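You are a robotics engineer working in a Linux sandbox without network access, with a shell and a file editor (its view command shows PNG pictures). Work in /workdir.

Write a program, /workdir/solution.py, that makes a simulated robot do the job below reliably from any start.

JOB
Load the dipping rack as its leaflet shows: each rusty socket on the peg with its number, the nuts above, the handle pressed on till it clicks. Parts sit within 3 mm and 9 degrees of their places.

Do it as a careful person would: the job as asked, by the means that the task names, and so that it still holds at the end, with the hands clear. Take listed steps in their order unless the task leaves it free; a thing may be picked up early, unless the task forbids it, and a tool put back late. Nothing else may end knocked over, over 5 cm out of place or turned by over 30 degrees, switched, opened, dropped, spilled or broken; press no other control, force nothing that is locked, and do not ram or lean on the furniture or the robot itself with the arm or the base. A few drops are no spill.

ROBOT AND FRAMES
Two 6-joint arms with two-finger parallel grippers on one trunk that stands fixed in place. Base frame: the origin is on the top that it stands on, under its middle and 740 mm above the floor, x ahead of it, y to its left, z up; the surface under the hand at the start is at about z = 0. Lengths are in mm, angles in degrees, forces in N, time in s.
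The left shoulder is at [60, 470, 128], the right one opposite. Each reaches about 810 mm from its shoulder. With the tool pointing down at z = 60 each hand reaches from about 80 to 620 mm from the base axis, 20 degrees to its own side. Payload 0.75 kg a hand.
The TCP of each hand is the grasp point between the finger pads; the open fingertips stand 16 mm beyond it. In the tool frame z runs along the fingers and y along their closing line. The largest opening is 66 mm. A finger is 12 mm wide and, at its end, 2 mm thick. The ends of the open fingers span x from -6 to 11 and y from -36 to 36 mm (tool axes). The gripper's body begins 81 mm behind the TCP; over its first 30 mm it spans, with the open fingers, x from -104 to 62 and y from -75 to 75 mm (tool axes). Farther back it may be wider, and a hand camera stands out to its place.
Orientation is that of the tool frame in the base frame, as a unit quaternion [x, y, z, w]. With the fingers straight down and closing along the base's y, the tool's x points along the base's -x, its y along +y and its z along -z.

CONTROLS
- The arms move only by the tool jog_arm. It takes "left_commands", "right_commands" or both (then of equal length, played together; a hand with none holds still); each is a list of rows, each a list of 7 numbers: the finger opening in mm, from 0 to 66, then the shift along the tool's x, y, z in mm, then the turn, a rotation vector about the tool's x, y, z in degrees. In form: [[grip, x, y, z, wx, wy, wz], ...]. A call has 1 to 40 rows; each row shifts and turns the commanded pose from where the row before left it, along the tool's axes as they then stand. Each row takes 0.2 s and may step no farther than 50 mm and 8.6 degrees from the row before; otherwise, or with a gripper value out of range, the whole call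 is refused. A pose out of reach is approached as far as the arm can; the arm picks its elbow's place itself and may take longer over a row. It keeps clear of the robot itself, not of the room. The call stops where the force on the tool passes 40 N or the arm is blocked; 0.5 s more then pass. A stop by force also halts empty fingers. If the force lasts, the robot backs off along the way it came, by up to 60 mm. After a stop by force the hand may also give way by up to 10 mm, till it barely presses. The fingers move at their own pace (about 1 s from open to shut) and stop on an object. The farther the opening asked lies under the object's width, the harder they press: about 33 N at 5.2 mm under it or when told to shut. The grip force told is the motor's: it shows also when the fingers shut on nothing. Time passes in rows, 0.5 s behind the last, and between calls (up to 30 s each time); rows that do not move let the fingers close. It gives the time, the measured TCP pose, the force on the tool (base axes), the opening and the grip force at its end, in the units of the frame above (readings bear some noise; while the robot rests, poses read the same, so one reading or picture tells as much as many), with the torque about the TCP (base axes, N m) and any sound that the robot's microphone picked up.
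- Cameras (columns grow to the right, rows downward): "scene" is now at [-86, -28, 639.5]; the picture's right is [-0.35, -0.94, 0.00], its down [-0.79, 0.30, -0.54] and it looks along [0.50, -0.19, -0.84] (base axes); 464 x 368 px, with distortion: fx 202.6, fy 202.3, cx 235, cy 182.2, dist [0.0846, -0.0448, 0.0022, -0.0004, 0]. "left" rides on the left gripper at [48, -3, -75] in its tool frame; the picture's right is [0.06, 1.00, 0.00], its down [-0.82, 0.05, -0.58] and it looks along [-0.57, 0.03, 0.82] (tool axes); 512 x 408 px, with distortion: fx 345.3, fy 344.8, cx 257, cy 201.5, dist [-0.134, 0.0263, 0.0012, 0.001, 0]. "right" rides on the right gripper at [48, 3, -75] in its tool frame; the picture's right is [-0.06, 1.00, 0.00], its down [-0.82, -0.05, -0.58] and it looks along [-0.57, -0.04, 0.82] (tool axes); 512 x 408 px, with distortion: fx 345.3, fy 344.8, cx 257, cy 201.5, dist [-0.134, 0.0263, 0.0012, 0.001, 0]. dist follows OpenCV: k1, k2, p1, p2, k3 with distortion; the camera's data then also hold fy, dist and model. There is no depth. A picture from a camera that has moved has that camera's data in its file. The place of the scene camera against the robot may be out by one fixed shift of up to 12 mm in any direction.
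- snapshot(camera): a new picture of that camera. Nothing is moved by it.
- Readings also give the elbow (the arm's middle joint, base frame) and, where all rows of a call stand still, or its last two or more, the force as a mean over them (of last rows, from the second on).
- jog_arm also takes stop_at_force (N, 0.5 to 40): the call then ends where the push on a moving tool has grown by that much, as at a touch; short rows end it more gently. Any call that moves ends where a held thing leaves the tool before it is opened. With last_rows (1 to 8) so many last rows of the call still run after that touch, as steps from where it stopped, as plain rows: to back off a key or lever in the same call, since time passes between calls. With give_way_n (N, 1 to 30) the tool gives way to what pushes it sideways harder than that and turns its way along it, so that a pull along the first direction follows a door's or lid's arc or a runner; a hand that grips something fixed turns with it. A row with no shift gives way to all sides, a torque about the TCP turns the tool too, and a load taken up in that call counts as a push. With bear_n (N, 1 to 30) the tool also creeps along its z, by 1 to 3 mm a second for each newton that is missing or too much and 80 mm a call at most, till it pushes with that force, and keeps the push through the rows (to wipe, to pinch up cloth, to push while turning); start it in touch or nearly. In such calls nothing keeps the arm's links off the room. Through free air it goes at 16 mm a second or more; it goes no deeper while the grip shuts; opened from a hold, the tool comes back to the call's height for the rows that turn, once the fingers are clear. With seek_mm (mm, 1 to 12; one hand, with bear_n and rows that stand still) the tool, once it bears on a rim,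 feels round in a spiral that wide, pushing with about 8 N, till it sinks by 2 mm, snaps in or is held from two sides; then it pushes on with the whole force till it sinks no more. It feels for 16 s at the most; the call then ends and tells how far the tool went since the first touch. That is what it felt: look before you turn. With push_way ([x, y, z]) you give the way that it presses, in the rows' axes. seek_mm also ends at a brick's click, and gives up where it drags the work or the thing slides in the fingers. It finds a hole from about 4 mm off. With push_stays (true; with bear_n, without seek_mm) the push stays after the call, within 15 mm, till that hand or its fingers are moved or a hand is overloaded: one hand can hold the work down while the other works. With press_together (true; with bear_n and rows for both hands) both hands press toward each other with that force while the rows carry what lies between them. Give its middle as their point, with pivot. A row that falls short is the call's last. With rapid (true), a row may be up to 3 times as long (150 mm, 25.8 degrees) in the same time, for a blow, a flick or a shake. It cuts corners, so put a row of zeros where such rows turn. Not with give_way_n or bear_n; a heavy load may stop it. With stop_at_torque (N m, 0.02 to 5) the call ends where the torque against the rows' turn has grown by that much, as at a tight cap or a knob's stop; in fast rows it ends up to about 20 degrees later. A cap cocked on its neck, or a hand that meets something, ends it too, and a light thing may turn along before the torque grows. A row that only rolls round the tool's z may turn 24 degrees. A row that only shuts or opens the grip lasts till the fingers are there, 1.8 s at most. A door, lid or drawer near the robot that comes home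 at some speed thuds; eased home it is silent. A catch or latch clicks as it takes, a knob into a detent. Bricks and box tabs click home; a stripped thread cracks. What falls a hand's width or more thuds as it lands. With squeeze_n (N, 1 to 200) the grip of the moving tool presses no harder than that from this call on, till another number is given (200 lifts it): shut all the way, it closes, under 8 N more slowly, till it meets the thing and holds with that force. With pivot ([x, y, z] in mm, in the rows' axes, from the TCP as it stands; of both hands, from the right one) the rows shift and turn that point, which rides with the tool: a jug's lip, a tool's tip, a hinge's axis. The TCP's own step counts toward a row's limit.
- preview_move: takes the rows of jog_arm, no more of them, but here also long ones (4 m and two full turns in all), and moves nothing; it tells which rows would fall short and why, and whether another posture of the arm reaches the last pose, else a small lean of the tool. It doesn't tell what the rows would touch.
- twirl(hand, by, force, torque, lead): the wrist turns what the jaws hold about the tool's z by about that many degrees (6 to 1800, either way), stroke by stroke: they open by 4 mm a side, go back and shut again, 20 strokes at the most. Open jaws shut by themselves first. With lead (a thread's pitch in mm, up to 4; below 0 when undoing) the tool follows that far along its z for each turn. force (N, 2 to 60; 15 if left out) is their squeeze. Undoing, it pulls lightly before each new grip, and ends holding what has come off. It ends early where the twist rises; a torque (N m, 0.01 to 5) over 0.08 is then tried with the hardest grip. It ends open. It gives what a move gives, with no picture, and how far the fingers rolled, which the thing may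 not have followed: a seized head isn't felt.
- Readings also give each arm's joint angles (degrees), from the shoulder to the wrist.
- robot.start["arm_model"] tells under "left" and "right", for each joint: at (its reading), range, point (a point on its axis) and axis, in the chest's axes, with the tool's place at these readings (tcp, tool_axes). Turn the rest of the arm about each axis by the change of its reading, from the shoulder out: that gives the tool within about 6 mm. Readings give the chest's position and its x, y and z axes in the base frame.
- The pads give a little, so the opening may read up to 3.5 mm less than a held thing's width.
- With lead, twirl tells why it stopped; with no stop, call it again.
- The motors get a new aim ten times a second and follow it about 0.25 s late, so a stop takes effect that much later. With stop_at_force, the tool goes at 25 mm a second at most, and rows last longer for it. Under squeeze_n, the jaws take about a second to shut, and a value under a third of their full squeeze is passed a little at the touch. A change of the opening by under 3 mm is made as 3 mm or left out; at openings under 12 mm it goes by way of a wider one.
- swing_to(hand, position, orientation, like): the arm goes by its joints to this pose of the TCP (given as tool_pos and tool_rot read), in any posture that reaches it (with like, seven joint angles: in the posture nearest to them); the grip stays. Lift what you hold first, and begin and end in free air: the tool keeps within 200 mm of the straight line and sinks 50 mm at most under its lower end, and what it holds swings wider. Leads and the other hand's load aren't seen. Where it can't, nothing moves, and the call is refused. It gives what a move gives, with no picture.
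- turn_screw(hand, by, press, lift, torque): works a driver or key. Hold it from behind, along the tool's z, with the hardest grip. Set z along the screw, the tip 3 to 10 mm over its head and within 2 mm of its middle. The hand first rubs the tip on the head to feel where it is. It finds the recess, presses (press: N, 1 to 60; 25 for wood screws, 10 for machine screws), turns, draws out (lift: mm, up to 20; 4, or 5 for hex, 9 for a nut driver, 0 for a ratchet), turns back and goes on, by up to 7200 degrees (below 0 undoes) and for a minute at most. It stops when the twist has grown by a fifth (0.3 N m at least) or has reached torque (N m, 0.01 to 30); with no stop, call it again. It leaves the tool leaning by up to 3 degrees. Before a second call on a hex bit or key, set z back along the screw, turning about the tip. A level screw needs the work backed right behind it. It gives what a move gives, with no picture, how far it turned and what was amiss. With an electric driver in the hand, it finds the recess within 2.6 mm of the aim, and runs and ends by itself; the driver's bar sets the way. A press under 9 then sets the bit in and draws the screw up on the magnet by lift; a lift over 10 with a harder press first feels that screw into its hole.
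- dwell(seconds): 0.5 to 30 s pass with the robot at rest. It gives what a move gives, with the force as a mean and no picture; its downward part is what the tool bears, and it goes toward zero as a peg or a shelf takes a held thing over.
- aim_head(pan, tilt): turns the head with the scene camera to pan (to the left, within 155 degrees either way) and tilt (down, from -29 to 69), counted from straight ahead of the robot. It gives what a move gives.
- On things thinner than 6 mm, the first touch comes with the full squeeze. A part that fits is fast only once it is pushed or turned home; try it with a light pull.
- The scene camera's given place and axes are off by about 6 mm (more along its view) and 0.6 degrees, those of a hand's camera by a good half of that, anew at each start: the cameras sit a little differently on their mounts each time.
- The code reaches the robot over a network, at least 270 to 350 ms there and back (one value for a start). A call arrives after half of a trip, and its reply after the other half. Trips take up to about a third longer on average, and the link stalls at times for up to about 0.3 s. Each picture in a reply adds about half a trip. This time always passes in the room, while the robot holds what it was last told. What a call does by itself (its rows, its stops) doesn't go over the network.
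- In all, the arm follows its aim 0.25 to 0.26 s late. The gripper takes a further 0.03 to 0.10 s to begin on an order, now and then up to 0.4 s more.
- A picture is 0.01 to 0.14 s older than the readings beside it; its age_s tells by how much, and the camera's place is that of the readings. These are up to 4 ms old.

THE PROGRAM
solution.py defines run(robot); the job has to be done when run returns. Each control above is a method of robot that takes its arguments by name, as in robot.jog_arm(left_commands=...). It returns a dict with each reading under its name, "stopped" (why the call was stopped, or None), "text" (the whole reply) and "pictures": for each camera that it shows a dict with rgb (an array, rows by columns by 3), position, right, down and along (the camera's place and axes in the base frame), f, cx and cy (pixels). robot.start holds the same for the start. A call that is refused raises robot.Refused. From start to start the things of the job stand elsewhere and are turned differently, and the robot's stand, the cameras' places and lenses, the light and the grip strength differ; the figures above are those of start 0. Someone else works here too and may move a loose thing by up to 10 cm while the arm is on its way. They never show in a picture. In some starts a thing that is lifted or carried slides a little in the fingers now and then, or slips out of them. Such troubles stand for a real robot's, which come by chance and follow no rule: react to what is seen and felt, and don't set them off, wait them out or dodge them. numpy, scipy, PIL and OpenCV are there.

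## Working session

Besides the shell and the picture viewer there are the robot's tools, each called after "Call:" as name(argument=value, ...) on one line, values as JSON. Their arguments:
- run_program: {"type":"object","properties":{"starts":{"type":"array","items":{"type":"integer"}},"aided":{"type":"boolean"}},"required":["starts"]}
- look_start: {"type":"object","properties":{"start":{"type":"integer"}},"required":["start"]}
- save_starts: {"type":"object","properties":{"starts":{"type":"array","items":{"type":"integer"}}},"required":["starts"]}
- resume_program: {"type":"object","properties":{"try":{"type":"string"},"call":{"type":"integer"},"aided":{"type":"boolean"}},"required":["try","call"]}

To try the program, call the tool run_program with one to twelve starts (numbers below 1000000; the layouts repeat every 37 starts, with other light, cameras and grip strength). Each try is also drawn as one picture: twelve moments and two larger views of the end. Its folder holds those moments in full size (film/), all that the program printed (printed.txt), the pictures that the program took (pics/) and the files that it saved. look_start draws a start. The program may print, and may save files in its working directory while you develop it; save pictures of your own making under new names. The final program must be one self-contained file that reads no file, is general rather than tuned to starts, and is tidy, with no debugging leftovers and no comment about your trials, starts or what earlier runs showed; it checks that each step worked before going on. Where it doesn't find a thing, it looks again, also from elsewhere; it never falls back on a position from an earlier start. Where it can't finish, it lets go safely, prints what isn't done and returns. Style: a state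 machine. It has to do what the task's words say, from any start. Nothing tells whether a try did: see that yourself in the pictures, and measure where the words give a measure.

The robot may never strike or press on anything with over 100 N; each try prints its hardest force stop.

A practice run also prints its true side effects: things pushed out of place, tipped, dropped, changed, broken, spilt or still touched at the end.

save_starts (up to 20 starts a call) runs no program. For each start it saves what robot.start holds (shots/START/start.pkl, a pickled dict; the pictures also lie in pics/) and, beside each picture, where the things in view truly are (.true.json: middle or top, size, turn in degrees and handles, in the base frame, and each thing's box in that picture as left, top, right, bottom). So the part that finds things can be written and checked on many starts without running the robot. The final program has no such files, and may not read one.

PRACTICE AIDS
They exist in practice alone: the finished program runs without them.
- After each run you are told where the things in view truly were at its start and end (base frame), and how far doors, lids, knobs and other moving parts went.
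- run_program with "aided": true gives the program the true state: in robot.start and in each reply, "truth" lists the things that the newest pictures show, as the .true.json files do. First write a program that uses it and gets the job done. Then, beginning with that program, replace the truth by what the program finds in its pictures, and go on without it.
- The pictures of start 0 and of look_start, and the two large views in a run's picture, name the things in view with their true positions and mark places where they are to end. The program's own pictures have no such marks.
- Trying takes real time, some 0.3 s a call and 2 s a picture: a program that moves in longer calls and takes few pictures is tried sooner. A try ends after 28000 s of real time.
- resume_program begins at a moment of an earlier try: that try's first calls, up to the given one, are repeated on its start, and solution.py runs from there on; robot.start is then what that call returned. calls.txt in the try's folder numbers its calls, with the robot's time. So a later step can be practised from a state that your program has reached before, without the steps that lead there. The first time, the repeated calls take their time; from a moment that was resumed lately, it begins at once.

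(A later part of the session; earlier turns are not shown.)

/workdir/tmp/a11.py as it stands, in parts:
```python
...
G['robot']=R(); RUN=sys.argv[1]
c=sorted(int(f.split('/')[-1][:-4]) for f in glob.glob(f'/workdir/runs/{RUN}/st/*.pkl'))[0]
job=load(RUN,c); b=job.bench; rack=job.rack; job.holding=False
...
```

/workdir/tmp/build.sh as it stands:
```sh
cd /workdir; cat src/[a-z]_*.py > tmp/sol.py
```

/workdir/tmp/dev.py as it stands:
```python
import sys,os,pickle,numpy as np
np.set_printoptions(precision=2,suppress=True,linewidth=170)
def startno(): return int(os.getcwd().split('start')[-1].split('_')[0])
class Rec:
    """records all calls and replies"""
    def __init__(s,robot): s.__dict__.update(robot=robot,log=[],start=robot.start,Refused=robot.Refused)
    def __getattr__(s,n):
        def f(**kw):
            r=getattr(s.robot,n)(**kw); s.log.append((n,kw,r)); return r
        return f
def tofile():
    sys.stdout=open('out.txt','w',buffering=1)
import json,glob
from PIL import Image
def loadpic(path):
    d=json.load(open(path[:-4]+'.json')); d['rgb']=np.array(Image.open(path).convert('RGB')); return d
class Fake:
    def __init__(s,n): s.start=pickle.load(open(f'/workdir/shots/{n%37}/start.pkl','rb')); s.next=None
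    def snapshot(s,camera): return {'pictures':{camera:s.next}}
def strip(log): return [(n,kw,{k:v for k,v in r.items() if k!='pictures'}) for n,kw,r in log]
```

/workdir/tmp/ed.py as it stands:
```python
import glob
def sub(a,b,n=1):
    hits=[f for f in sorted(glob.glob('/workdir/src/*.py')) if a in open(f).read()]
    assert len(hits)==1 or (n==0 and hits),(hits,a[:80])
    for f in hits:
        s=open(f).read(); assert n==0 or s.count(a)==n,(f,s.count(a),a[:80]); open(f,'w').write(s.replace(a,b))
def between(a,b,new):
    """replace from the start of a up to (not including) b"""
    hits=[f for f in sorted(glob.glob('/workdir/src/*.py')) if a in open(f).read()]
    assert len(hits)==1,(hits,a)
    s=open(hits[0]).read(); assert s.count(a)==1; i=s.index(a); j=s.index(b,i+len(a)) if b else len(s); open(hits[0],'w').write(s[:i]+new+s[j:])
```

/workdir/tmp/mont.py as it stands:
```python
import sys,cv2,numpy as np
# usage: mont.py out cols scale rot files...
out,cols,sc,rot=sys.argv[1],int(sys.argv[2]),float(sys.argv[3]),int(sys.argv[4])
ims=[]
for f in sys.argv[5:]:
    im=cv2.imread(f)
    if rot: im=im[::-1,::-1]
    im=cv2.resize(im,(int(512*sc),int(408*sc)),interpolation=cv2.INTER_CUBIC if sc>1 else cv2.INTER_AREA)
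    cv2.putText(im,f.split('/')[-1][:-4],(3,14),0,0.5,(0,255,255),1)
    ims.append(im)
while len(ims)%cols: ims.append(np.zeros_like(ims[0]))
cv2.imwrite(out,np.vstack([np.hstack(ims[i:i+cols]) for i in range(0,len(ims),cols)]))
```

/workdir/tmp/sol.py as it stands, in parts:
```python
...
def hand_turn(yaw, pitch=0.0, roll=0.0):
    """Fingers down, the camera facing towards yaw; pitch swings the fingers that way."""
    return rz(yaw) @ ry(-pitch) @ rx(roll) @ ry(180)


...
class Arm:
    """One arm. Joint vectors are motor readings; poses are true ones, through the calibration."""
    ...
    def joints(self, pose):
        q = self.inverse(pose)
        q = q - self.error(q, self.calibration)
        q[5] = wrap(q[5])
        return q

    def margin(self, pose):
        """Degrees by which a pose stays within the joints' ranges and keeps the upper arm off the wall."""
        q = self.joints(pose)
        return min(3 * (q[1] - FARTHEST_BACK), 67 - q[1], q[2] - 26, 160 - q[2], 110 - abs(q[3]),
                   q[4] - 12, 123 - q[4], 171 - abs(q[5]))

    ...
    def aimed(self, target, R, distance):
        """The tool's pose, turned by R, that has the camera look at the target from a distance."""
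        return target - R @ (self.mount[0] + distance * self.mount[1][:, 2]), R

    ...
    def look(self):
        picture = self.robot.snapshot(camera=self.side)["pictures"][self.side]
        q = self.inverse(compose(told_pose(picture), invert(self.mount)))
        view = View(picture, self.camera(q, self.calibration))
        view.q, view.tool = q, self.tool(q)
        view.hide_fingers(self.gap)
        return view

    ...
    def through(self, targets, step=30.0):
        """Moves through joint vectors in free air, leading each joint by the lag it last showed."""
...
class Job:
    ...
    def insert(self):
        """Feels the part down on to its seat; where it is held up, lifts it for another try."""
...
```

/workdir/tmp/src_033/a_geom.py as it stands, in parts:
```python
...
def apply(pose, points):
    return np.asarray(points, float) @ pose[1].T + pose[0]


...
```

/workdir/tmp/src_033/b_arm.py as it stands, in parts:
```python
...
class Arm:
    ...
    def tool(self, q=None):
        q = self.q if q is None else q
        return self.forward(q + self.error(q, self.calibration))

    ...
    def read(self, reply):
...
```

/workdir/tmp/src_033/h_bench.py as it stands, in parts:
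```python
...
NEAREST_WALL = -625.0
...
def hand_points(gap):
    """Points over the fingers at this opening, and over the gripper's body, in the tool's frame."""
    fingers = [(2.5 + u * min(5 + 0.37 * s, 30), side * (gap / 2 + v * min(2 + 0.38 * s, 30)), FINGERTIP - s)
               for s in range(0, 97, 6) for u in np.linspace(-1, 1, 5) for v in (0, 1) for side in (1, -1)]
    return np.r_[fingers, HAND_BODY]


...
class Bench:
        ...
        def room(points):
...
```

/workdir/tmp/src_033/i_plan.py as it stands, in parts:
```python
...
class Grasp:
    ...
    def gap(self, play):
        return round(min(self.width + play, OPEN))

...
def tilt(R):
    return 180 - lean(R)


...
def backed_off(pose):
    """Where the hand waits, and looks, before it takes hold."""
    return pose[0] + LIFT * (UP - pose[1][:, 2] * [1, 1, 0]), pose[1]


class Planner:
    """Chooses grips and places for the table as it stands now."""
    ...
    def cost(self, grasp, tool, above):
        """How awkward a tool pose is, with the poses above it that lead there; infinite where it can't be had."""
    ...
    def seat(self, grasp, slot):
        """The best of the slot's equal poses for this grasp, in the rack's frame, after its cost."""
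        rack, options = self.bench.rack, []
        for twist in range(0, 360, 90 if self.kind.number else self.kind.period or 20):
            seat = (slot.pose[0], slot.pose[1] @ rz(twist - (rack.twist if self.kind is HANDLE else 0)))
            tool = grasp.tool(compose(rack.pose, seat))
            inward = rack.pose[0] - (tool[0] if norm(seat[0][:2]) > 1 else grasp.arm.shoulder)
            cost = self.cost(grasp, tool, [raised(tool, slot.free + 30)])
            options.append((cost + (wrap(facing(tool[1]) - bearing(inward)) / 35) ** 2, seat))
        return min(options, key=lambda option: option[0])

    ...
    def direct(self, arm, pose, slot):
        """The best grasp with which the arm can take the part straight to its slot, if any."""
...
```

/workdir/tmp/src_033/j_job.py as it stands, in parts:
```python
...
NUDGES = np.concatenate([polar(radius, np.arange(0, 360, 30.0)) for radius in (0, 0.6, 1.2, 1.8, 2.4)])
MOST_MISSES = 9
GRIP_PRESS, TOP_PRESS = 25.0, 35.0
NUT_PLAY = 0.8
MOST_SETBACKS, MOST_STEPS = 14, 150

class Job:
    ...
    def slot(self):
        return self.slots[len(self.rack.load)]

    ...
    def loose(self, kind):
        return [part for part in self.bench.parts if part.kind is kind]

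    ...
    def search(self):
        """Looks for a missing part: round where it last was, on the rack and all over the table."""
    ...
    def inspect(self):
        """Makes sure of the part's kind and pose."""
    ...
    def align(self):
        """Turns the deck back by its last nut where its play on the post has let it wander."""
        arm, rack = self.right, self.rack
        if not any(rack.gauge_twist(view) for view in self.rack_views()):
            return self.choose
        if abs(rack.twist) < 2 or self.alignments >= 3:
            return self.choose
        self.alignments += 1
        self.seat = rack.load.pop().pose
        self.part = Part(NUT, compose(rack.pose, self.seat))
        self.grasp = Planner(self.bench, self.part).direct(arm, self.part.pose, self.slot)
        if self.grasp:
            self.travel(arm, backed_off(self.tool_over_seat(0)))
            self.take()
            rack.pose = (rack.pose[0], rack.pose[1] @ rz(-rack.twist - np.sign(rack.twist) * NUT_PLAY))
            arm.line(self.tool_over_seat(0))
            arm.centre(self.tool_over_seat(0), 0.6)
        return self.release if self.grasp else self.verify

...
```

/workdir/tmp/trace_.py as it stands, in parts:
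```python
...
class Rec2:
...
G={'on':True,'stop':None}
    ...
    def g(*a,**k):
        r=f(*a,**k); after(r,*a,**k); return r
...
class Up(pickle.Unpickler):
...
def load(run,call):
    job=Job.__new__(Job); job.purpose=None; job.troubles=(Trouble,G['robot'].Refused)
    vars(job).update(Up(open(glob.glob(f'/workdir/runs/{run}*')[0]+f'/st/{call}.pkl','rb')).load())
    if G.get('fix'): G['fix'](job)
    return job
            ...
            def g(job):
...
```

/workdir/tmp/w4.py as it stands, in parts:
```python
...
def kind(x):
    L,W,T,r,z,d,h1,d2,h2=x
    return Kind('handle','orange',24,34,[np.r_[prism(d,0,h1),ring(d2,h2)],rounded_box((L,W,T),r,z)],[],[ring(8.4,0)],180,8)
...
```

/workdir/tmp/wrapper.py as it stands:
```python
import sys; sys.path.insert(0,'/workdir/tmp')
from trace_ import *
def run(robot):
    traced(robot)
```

View /workdir/tmp/m.png

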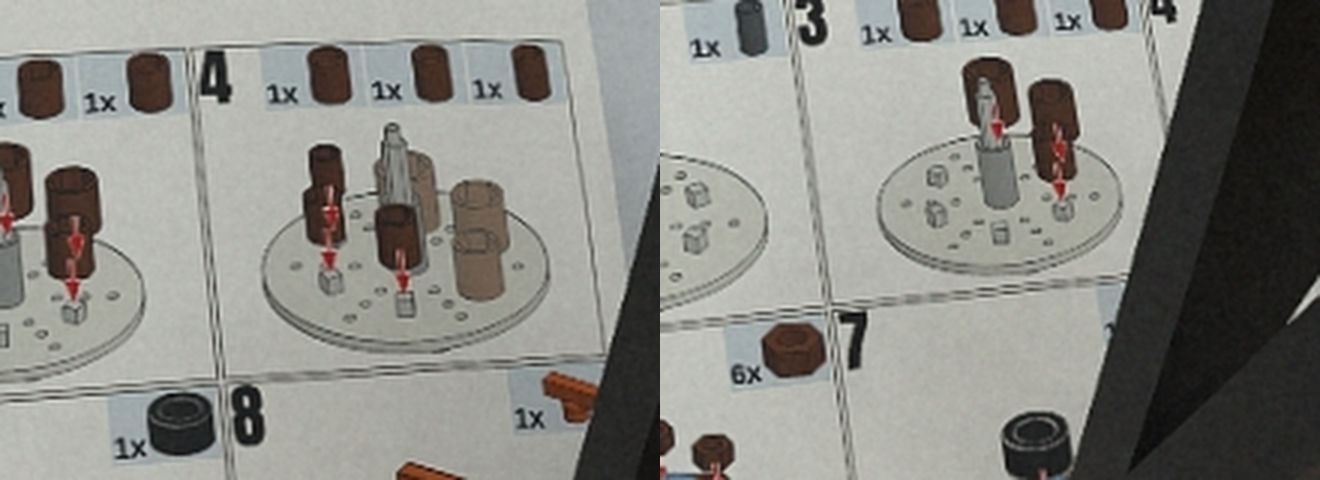

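```bash
cd /workdir; cat > solution.py <<'E'
import sys,re; sys.path.insert(0,'/workdir/tmp')
from dev import *
from sol import *
def run(robot):
    tofile()
    arm=Arm(robot,'right'); left=Arm(robot,'left')
    left.through([left.joints((np.array([350,380,210.]),hand_turn(-20)))])
    for y,d in((-190,190),(-180,150),(-180,130),(-110,130),(-110,200)):
        p=arm.aimed(np.array([619,y,189.]),hand_turn(0,25),d); print(arm.margin(p))
        arm.through([arm.joints(p)]); arm.look()
E
```

```text
(no output)
```

Call:
run_program(starts=[0])

```text
start 0: the program ran to its end; ended at 14 s after 11 calls; force stops 0; side effects: none; picture: runs/034_start0/film.png
truly, at the start (base frame, mm): rusty size twelve socket middle [260.0, 28.0, 13.0], turned -160.0 degrees; rusty size fourteen socket middle [298.0, 119.0, 14.0], turned 33.0 degrees; rusty size seventeen socket middle [493.0, 187.0, 15.0], turned -98.0 degrees; rusty size nineteen socket middle [394.0, 39.0, 16.0], turned 145.0 degrees; rusty size twenty-two socket middle [472.0, -40.0, 17.0], turned -135.0 degrees; rusty size twenty-four socket middle [182.0, -134.0, 18.0], turned -32.0 degrees; long grey tube middle [412.0, 140.0, 22.0], turned -83.0 degrees; blue peg deck middle [440.0, -280.0, 13.0], turned -90.0 degrees; big rusty nut middle [259.0, -452.0, 7.0], turned -42.0 degrees; big rusty nut middle [351.0, -381.0, 7.0], turned 146.0 degrees; big rusty nut middle [338.0, -483.0, 7.0], turned -148.0 degrees; big rusty nut middle [414.0, -459.0, 7.0], turned 74.0 degrees; big rusty nut middle [447.0, -149.0, 7.0], turned -65.0 degrees; big rusty nut middle [287.0, -224.0, 7.0], turned -69.0 degrees; short black collar middle [187.0, 126.0, 7.0], turned -62.0 degrees; orange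 lifting handle middle [329.0, 226.0, 12.0], turned 141.0 degrees
truly, at the end (base frame, mm): rusty size twelve socket middle [260.0, 28.0, 13.0], turned -160.0 degrees; rusty size fourteen socket middle [298.0, 119.0, 14.0], turned 33.0 degrees; rusty size seventeen socket middle [493.0, 187.0, 15.0], turned -98.0 degrees; rusty size nineteen socket middle [394.0, 39.0, 16.0], turned 145.0 degrees; rusty size twenty-two socket middle [472.0, -40.0, 17.0], turned -135.0 degrees; rusty size twenty-four socket middle [182.0, -134.0, 18.0], turned -32.0 degrees; long grey tube middle [412.0, 140.0, 22.0], turned -83.0 degrees; blue peg deck middle [440.0, -280.0, 13.0], turned -90.0 degrees; big rusty nut middle [259.0, -452.0, 7.0], turned -42.0 degrees; big rusty nut middle [351.0, -381.0, 7.0], turned 146.0 degrees; big rusty nut middle [338.0, -483.0, 7.0], turned -148.0 degrees; big rusty nut middle [414.0, -459.0, 7.0], turned 74.0 degrees; big rusty nut middle [447.0, -149.0, 7.0], turned -65.0 degrees; big rusty nut middle [287.0, -224.0, 7.0], turned -69.0 degrees; short black collar middle [187.0, 126.0, 7.0], turned -62.0 degrees; orange lifting handle middle [329.0, 226.0, 12.0], turned 141.0 degrees
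```

```bash
cd /workdir; cp tmp/sol.py solution.py; python tmp/mont.py tmp/m.png 2 1.4 1 runs/034_start0/pics/007_right.png runs/034_start0/pics/009_right.png; ls runs/034_start0/pics/*.png
```

```text
runs/034_start0/pics/000_left.png
runs/034_start0/pics/000_right.png
runs/034_start0/pics/000_scene.png
runs/034_start0/pics/004_right.png
runs/034_start0/pics/006_right.png
runs/034_start0/pics/008_right.png
runs/034_start0/pics/011_right.png
runs/034_start0/pics/013_right.png[ WARN:0@0.010] global loadsave.cpp:275 findDecoder imread_('runs/034_start0/pics/007_right.png'): can't open/read file: check file path/integrity
Traceback (most recent call last):
  File "/workdir/tmp/mont.py", line 7, in <module>
    if rot: im=im[::-1,::-1]
               ~~^^^^^^^^^^^
TypeError: 'NoneType' object is not subscriptable
```

View /workdir/tmp/m.png

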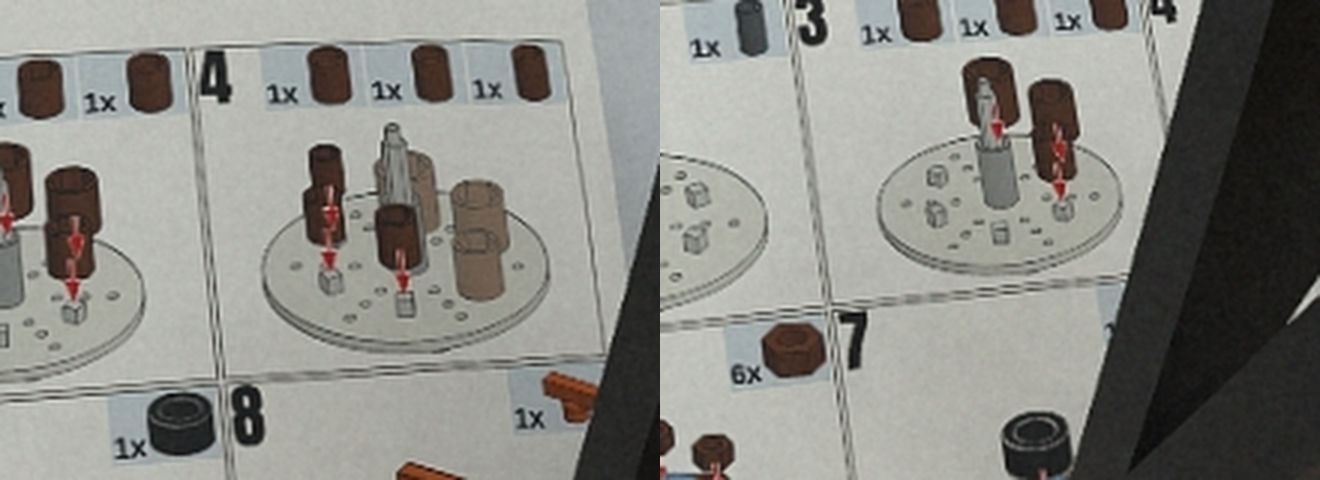

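```bash
cd /workdir; python - <<'E'
import cv2,numpy as np
ims=[]
for f in('008','011'):
    im=cv2.imread(f'runs/034_start0/pics/{f}_right.png')[100:330,140:380][::-1,::-1]
    ims.append(cv2.resize(im,None,fx=3,fy=3,interpolation=cv2.INTER_LANCZOS4))
cv2.imwrite('tmp/m.png',np.hstack(ims))
E
```

```text
(no output)
```

View /workdir/tmp/m.png

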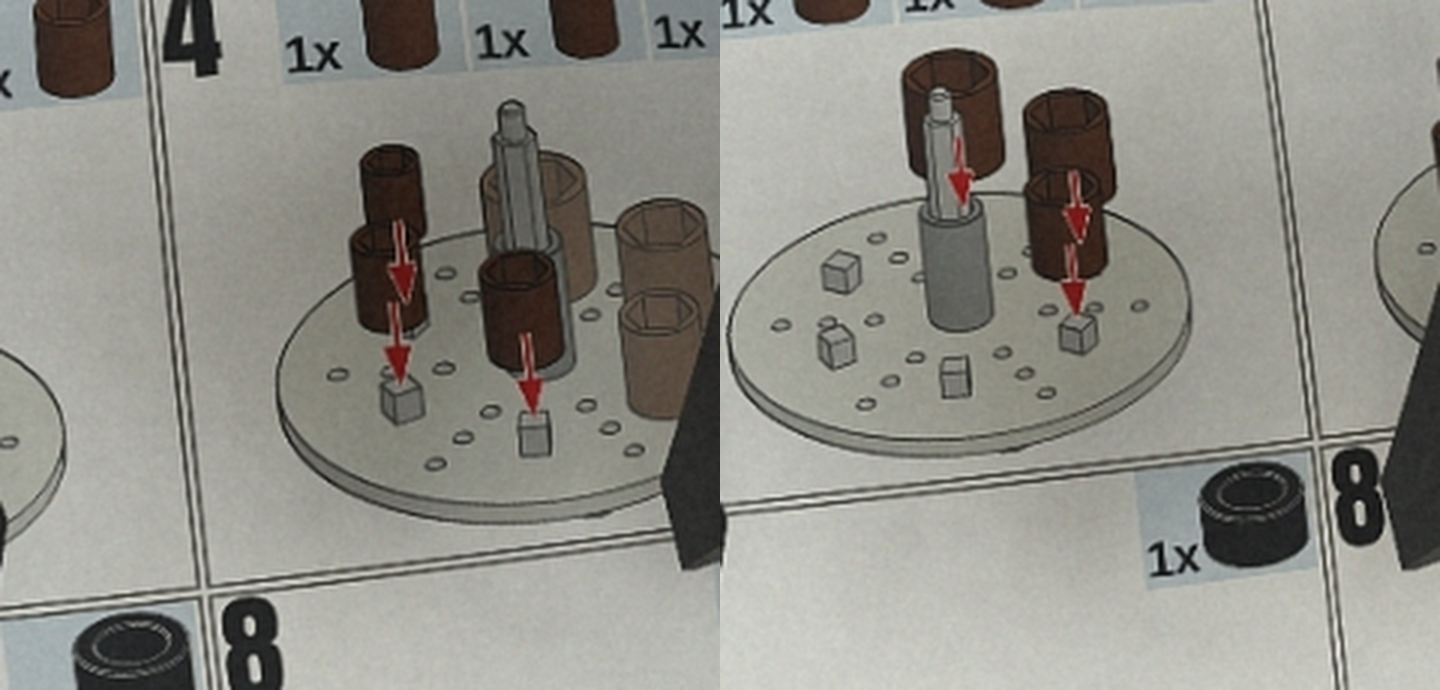

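```bash
cd /workdir
cat > tmp/b2.py <<'E'
from rp import *
import inspect,textwrap
class Rb:
    class Refused(Exception): pass
    def preview_move(s,**k): return {}
G['robot']=Rb()
src=textwrap.dedent(inspect.getsource(Planner.seat)); ns=dict(vars(sol)); exec(src.replace('90 if self','180 if self'),ns); s4,s2=Planner.seat,ns['seat']
res=[]
for d in sorted(glob.glob('/workdir/runs/028_*')+glob.glob('/workdir/runs/025_*')):
    done=set()
    for c in sorted(int(os.path.basename(f)[:-4]) for f in glob.glob(d+'/st/*.pkl')):
        try: job=load(os.path.basename(d),c)
        except Exception as e: continue
        n=len(job.rack.load)
        if not 1<=n<=6 or n in done or not job.loose(job.slot.kind): continue
        done.add(n); part=job.loose(job.slot.kind)[0]
        if not hasattr(job.bench,'wall'): job.bench.wall=NEAREST_WALL
        out=[]
        for s in(s4,s2):
            Planner.seat=s; pl=Planner(job.bench,part); g=pl.direct(job.right,part.pose,job.slot)
            if g:
                t=g.tool(part.pose); sc,seat=pl.seat(g,job.slot)
                out+=[pl.cost(g,t,[backed_off(t)]),sc,tilt(t[1]),pl.room(apply(t,hand_points(g.gap(6)))).min()]
            else: out+=[np.nan]*4
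        res.append(out)
r=np.array(res); print(len(r),'none',np.isnan(r[:,0]).sum(),np.isnan(r[:,4]).sum()); k=~np.isnan(r[:,4])
print('mean',r[k].mean(0)); print('p90',np.percentile(r[k],90,0)); print('max',r[k].max(0)); print('min',r[k].min(0))
E
cd tmp; time python b2.py
```

```text
138 none 70 70
mean [ 1.08  4.53  9.35 33.52  1.32  5.45  8.82 33.05]
p90 [ 3.59  7.67 12.   49.47  6.79  7.71 12.   51.84]
max [ 12.51  29.03  12.   106.46  12.51  29.03  12.   106.46]
min [0.   0.6  0.   5.34 0.   0.7  0.   5.34]
real	0m33.475s
user	0m32.824s
sys	0m0.700s
```

```bash
cd /workdir/tmp; cat > e3.py <<'E'
from ed import *
sub('range(0, 360, 90 if self.kind.number else self.kind.period or 20)','range(0, 360, 180 if self.kind.number else self.kind.period or 20)')
sub('if abs(rack.twist) < 2 or self.alignments >= 3:','if abs(rack.twist) < DECK_TWIST or self.alignments >= MOST_ALIGNMENTS:')
sub('''NUT_PLAY = 0.8
MOST_SETBACKS, MOST_STEPS = 14, 150''','''DECK_TWIST, NUT_PLAY = 1.2, 0.8
MOST_MISSES, MOST_ALIGNMENTS, MOST_SETBACKS, MOST_STEPS = 9, 5, 14, 150''')
sub('MOST_MISSES = 9\n','')
E
python e3.py; bash build.sh; cd ..; grep -B6 -A4 "fell short" runs/028_start51/out.txt | cut -c1-150; cat tmp/w5.py; head -c 600 runs/033_start106/calls.txt
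```

```text
[120]    carry right facing -101 tilt 12 lean 0 width 32.8
[120] == pick socket 24 t 186.5 cpu 19
[123]   confirm m 0.96 s 1.00 d [-0.6  0.2 -0.4]
[123]   play 16
[131]   centre miss [ 0.9 -0.6 -6.9 -0.3  0.2 -0.1]
[132]   gap 32.2
Setback: the right arm stopped: it fell short
[133] == recover socket 24 t 212.4 cpu 19
[134] == set_down socket 24 t 214.1 cpu 19
[137]   held m 0.92 d [0.  0.5 0.2] turn [ 0.1 -0.3 -0.1]
[147]   creep False miss [-0.5 -0.2  2.1] F 9.2/1.7
from rp import *
import sys
run,a,b=sys.argv[1],int(sys.argv[2]),int(sys.argv[3])
call=max(c for c in (int(f[:-4]) for f in os.listdir(glob.glob(f'../runs/{run}')[0]+'/st')) if c<a)
f=Arm.send
def snd(arm,aims):
    try: f(arm,aims)
    finally:
      if a<=N()<=b:
        p,R=arm.tool(); pa,Ra=arm.tool(aims[-1])
        print(N(),arm.side[0],'n',len(aims),'p',p.round(1),'fc %.0f tl %.1f'%(facing(R),tilt(R)),'q',arm.q.round(0),'lag',(aims[-1]-arm.q).round(1),'F',arm.force,'gap',arm.gap,(arm.reply['stopped'] or '')[:60])
Arm.send=snd
P0=trace_.P
trace_.P=lambda *x: N()>=a and P0(*x)
replay_from(run,call,b+1,quiet=False)
1 2.4 s jog_arm
2 4.6 s jog_arm
3 5.0 s snapshot
4 8.2 s jog_arm
5 8.6 s snapshot
6 11.5 s jog_arm
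7 11.8 s snapshot
8 14.9 s jog_arm
9 15.2 s snapshot
10 19.8 s jog_arm
11 20.1 s snapshot
12 24.3 s jog_arm
13 24.6 s snapshot
14 27.8 s jog_arm
15 28.1 s snapshot
16 31.7 s jog_arm
17 32.0 s snapshot
18 36.3 s jog_arm
19 36.6 s snapshot
20 40.4 s jog_arm
21 43.5 s jog_arm
22 43.9 s snapshot
23 46.7 s jog_arm
24 47.1 s snapshot
25 50.0 s jog_arm
26 50.3 s snapshot
27 54.0 s jog_arm
28 54.3 s snapshot
29 57.5 s jog_arm
30 57.8 s snapshot
31 60.8 s jog_arm
32 61.1 s snapshot
33 62.2 s preview_move
```

```bash
cd /workdir; python - <<'E'
import pickle,numpy as np
log=pickle.load(open('runs/028_start51/log.pkl','rb'))[1]
for i in range(122,134):
    n,kw,r=log[i]
    if n=='jog_arm': print(i+1,len(kw['right_commands']),np.round(np.sum(kw['right_commands'],0)[1:],1),r['right_tool_pos'],r['right_joint angles'],r['right_wrist_force'],[(k[:30],v[:150]) for k,v in r.items() if 'reach' in k])
E
```

```text
124 2 [0. 0. 0. 0. 0. 0.] [241.1, 119.0, 68.4] [72.1, 55.8, 0.0, 30.9, 2.5, 83.2, 171.3] [-4.1, -11.3, -1.3] []
125 5 [ 3.9  5.9 14.7 -0.2  1.1  0. ] [250.1, 127.3, 55.4] [71.5, 59.7, 0.0, 25.9, 2.8, 83.2, 170.7] [-1.5, -4.5, 0.3] []
126 1 [ 1.3  2.6  4.  -0.2  1.1  0.3] [251.6, 128.4, 38.1] [71.4, 59.7, 0.0, 29.3, 2.6, 79.6, 170.7] [4.2, 12.6, -0.5] []
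127 2 [-2.4  0.1  7.3  0.  -0.2  0.1] [252.5, 127.5, 28.7] [71.3, 59.6, 0.0, 31.1, 2.6, 78.1, 170.7] [5.3, 13.5, -0.9] []
128 4 [-6.2  1.7 18.9  0.2 -1.6  0.2] [254.8, 127.3, 27.5] [71.1, 59.8, 0.0, 31.0, 2.7, 77.9, 170.7] [1.0, 3.2, 2.5] []
129 1 [-2.2 -3.   3.2  0.2 -1.  -0.3] [254.0, 125.0, 21.5] [71.1, 60.6, 0.0, 30.4, 2.7, 78.9, 170.8] [-3.7, -10.0, 0.6] []
130 2 [ 5.8 -2.   0.1 -0.2  1.5 -0.3] [251.4, 130.3, 21.1] [71.5, 61.3, 0.0, 29.2, 2.5, 78.3, 171.0] [0.0, 1.2, -0.2] []
131 3 [  2.4   4.  -13.4  -0.2   0.9   0.3] [253.2, 128.1, 17.6] [71.3, 61.0, 0.0, 30.5, 2.6, 77.7, 171.0] [5.3, 14.9, -0.1] []
132 2 [0. 0. 0. 0. 0. 0.] [253.0, 127.9, 18.9] [71.3, 60.7, 0.0, 30.7, 2.5, 77.6, 171.1] [4.6, 13.1, -0.5] []
133 8 [  9.7   3.  -56.7  -1.1   0.2  -0. ] [255.8, 126.0, 58.6] [71.2, 63.7, 0.0, 17.2, 2.0, 88.7, 171.3] [0.8, 2.1, -0.7] [('right hand out of reach, appro', 'row 7 (row 7: the arm is stretched; short by 6.0 mm and 0.0 degrees)')]
134 4 [  0.6  -0.3 -11.3  -0.    0.   -0.1] [256.0, 123.4, 70.2] [71.2, 63.8, 0.0, 14.8, 1.8, 91.2, 171.3] [-0.1, -2.9, -1.3] []
```

```bash
cd /workdir; cat > tmp/b3.py <<'E'
import re,glob,pickle,numpy as np,sys
rows=[]
for d in sorted(sum((glob.glob(f'runs/{r}_*') for r in sys.argv[1:]),[])):
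    try: log=pickle.load(open(d+'/log.pkl','rb'))[1]
    except Exception: continue
    L=open(d+'/out.txt').read().split('\n'); side=None
    for i,l in enumerate(L):
        m=re.match(r'\[(\d+)\]\s+(carry|set_down) (\w+) facing (\S+) tilt (\S+)',l)
        if m: purpose,side,tl=m[2],m[3],m[5]
        m=re.match(r'\[(\d+)\] == pick (.*) t ',l)
        if m:
            j=next(k for k in range(i+1,len(L)) if '==' in L[k] or not L[k]); seg=L[i+1:j]
            c=[re.match(r'\[(\d+)\]',s) for s in seg if 'confirm m' in s]
            if not c: continue
            q=log[int(c[0][1])-1][2].get(side+'_joint angles') or log[int(c[0][1])-2][2][side+'_joint angles']
            sb=[s[9:45] for s in seg if s.startswith('Setback')]
            ce=[np.array(re.search(r'miss \[(.*)\]',s)[1].split(),float)[:3] for s in seg if 'centre' in s]
            rows.append((q[3],purpose,side,tl,d[5:],m[1],m[2],sb,ce[0] if ce else None))
for lo,hi in((0,30),(30,35),(35,40),(40,50),(50,70),(70,180)):
    R=[r for r in rows if lo<=r[0]<hi]; ce=np.array([r[8] for r in R if r[8] is not None])
    if R: print(lo,hi,len(R),'direct',sum(r[1]=='carry' for r in R),'bad',sum(any('down' in s or 'short' in s or 'close' in s for s in r[7]) for r in R),'z',np.percentile(ce[:,2],[2,50,98]).round(1),'xy',np.percentile(np.hypot(*ce[:,:2].T),[50,98]).round(1))
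for r in rows:
    if any('down' in s or 'short' in s or 'close' in s for s in r[7]): print(r)
E
python tmp/b3.py 025 026 028
```

```text
0 30 6 direct 3 bad 0 z [-8.6 -0.3  0.8] xy [0.8 1.1]
30 35 5 direct 5 bad 1 z [-6.5 -1.5  2.8] xy [1.1 1.2]
35 40 15 direct 10 bad 0 z [-2.5 -0.4  1.9] xy [1.  1.9]
40 50 50 direct 31 bad 0 z [-4.9 -1.   0.9] xy [0.8 2. ]
50 70 110 direct 68 bad 0 z [-3.7 -0.4  1.6] xy [0.7 1.7]
70 180 536 direct 397 bad 0 z [-2.5  0.   1. ] xy [0.7 1.3]
(31.3, 'carry', 'right', '12', '028_start51', '120', 'socket 24', ['the right arm stopped: it fell short'], array([ 0.9, -0.6, -6.9]))
```

```bash
cd /workdir; cp tmp/wrapper.py solution.py
```

```text
(no output)
```

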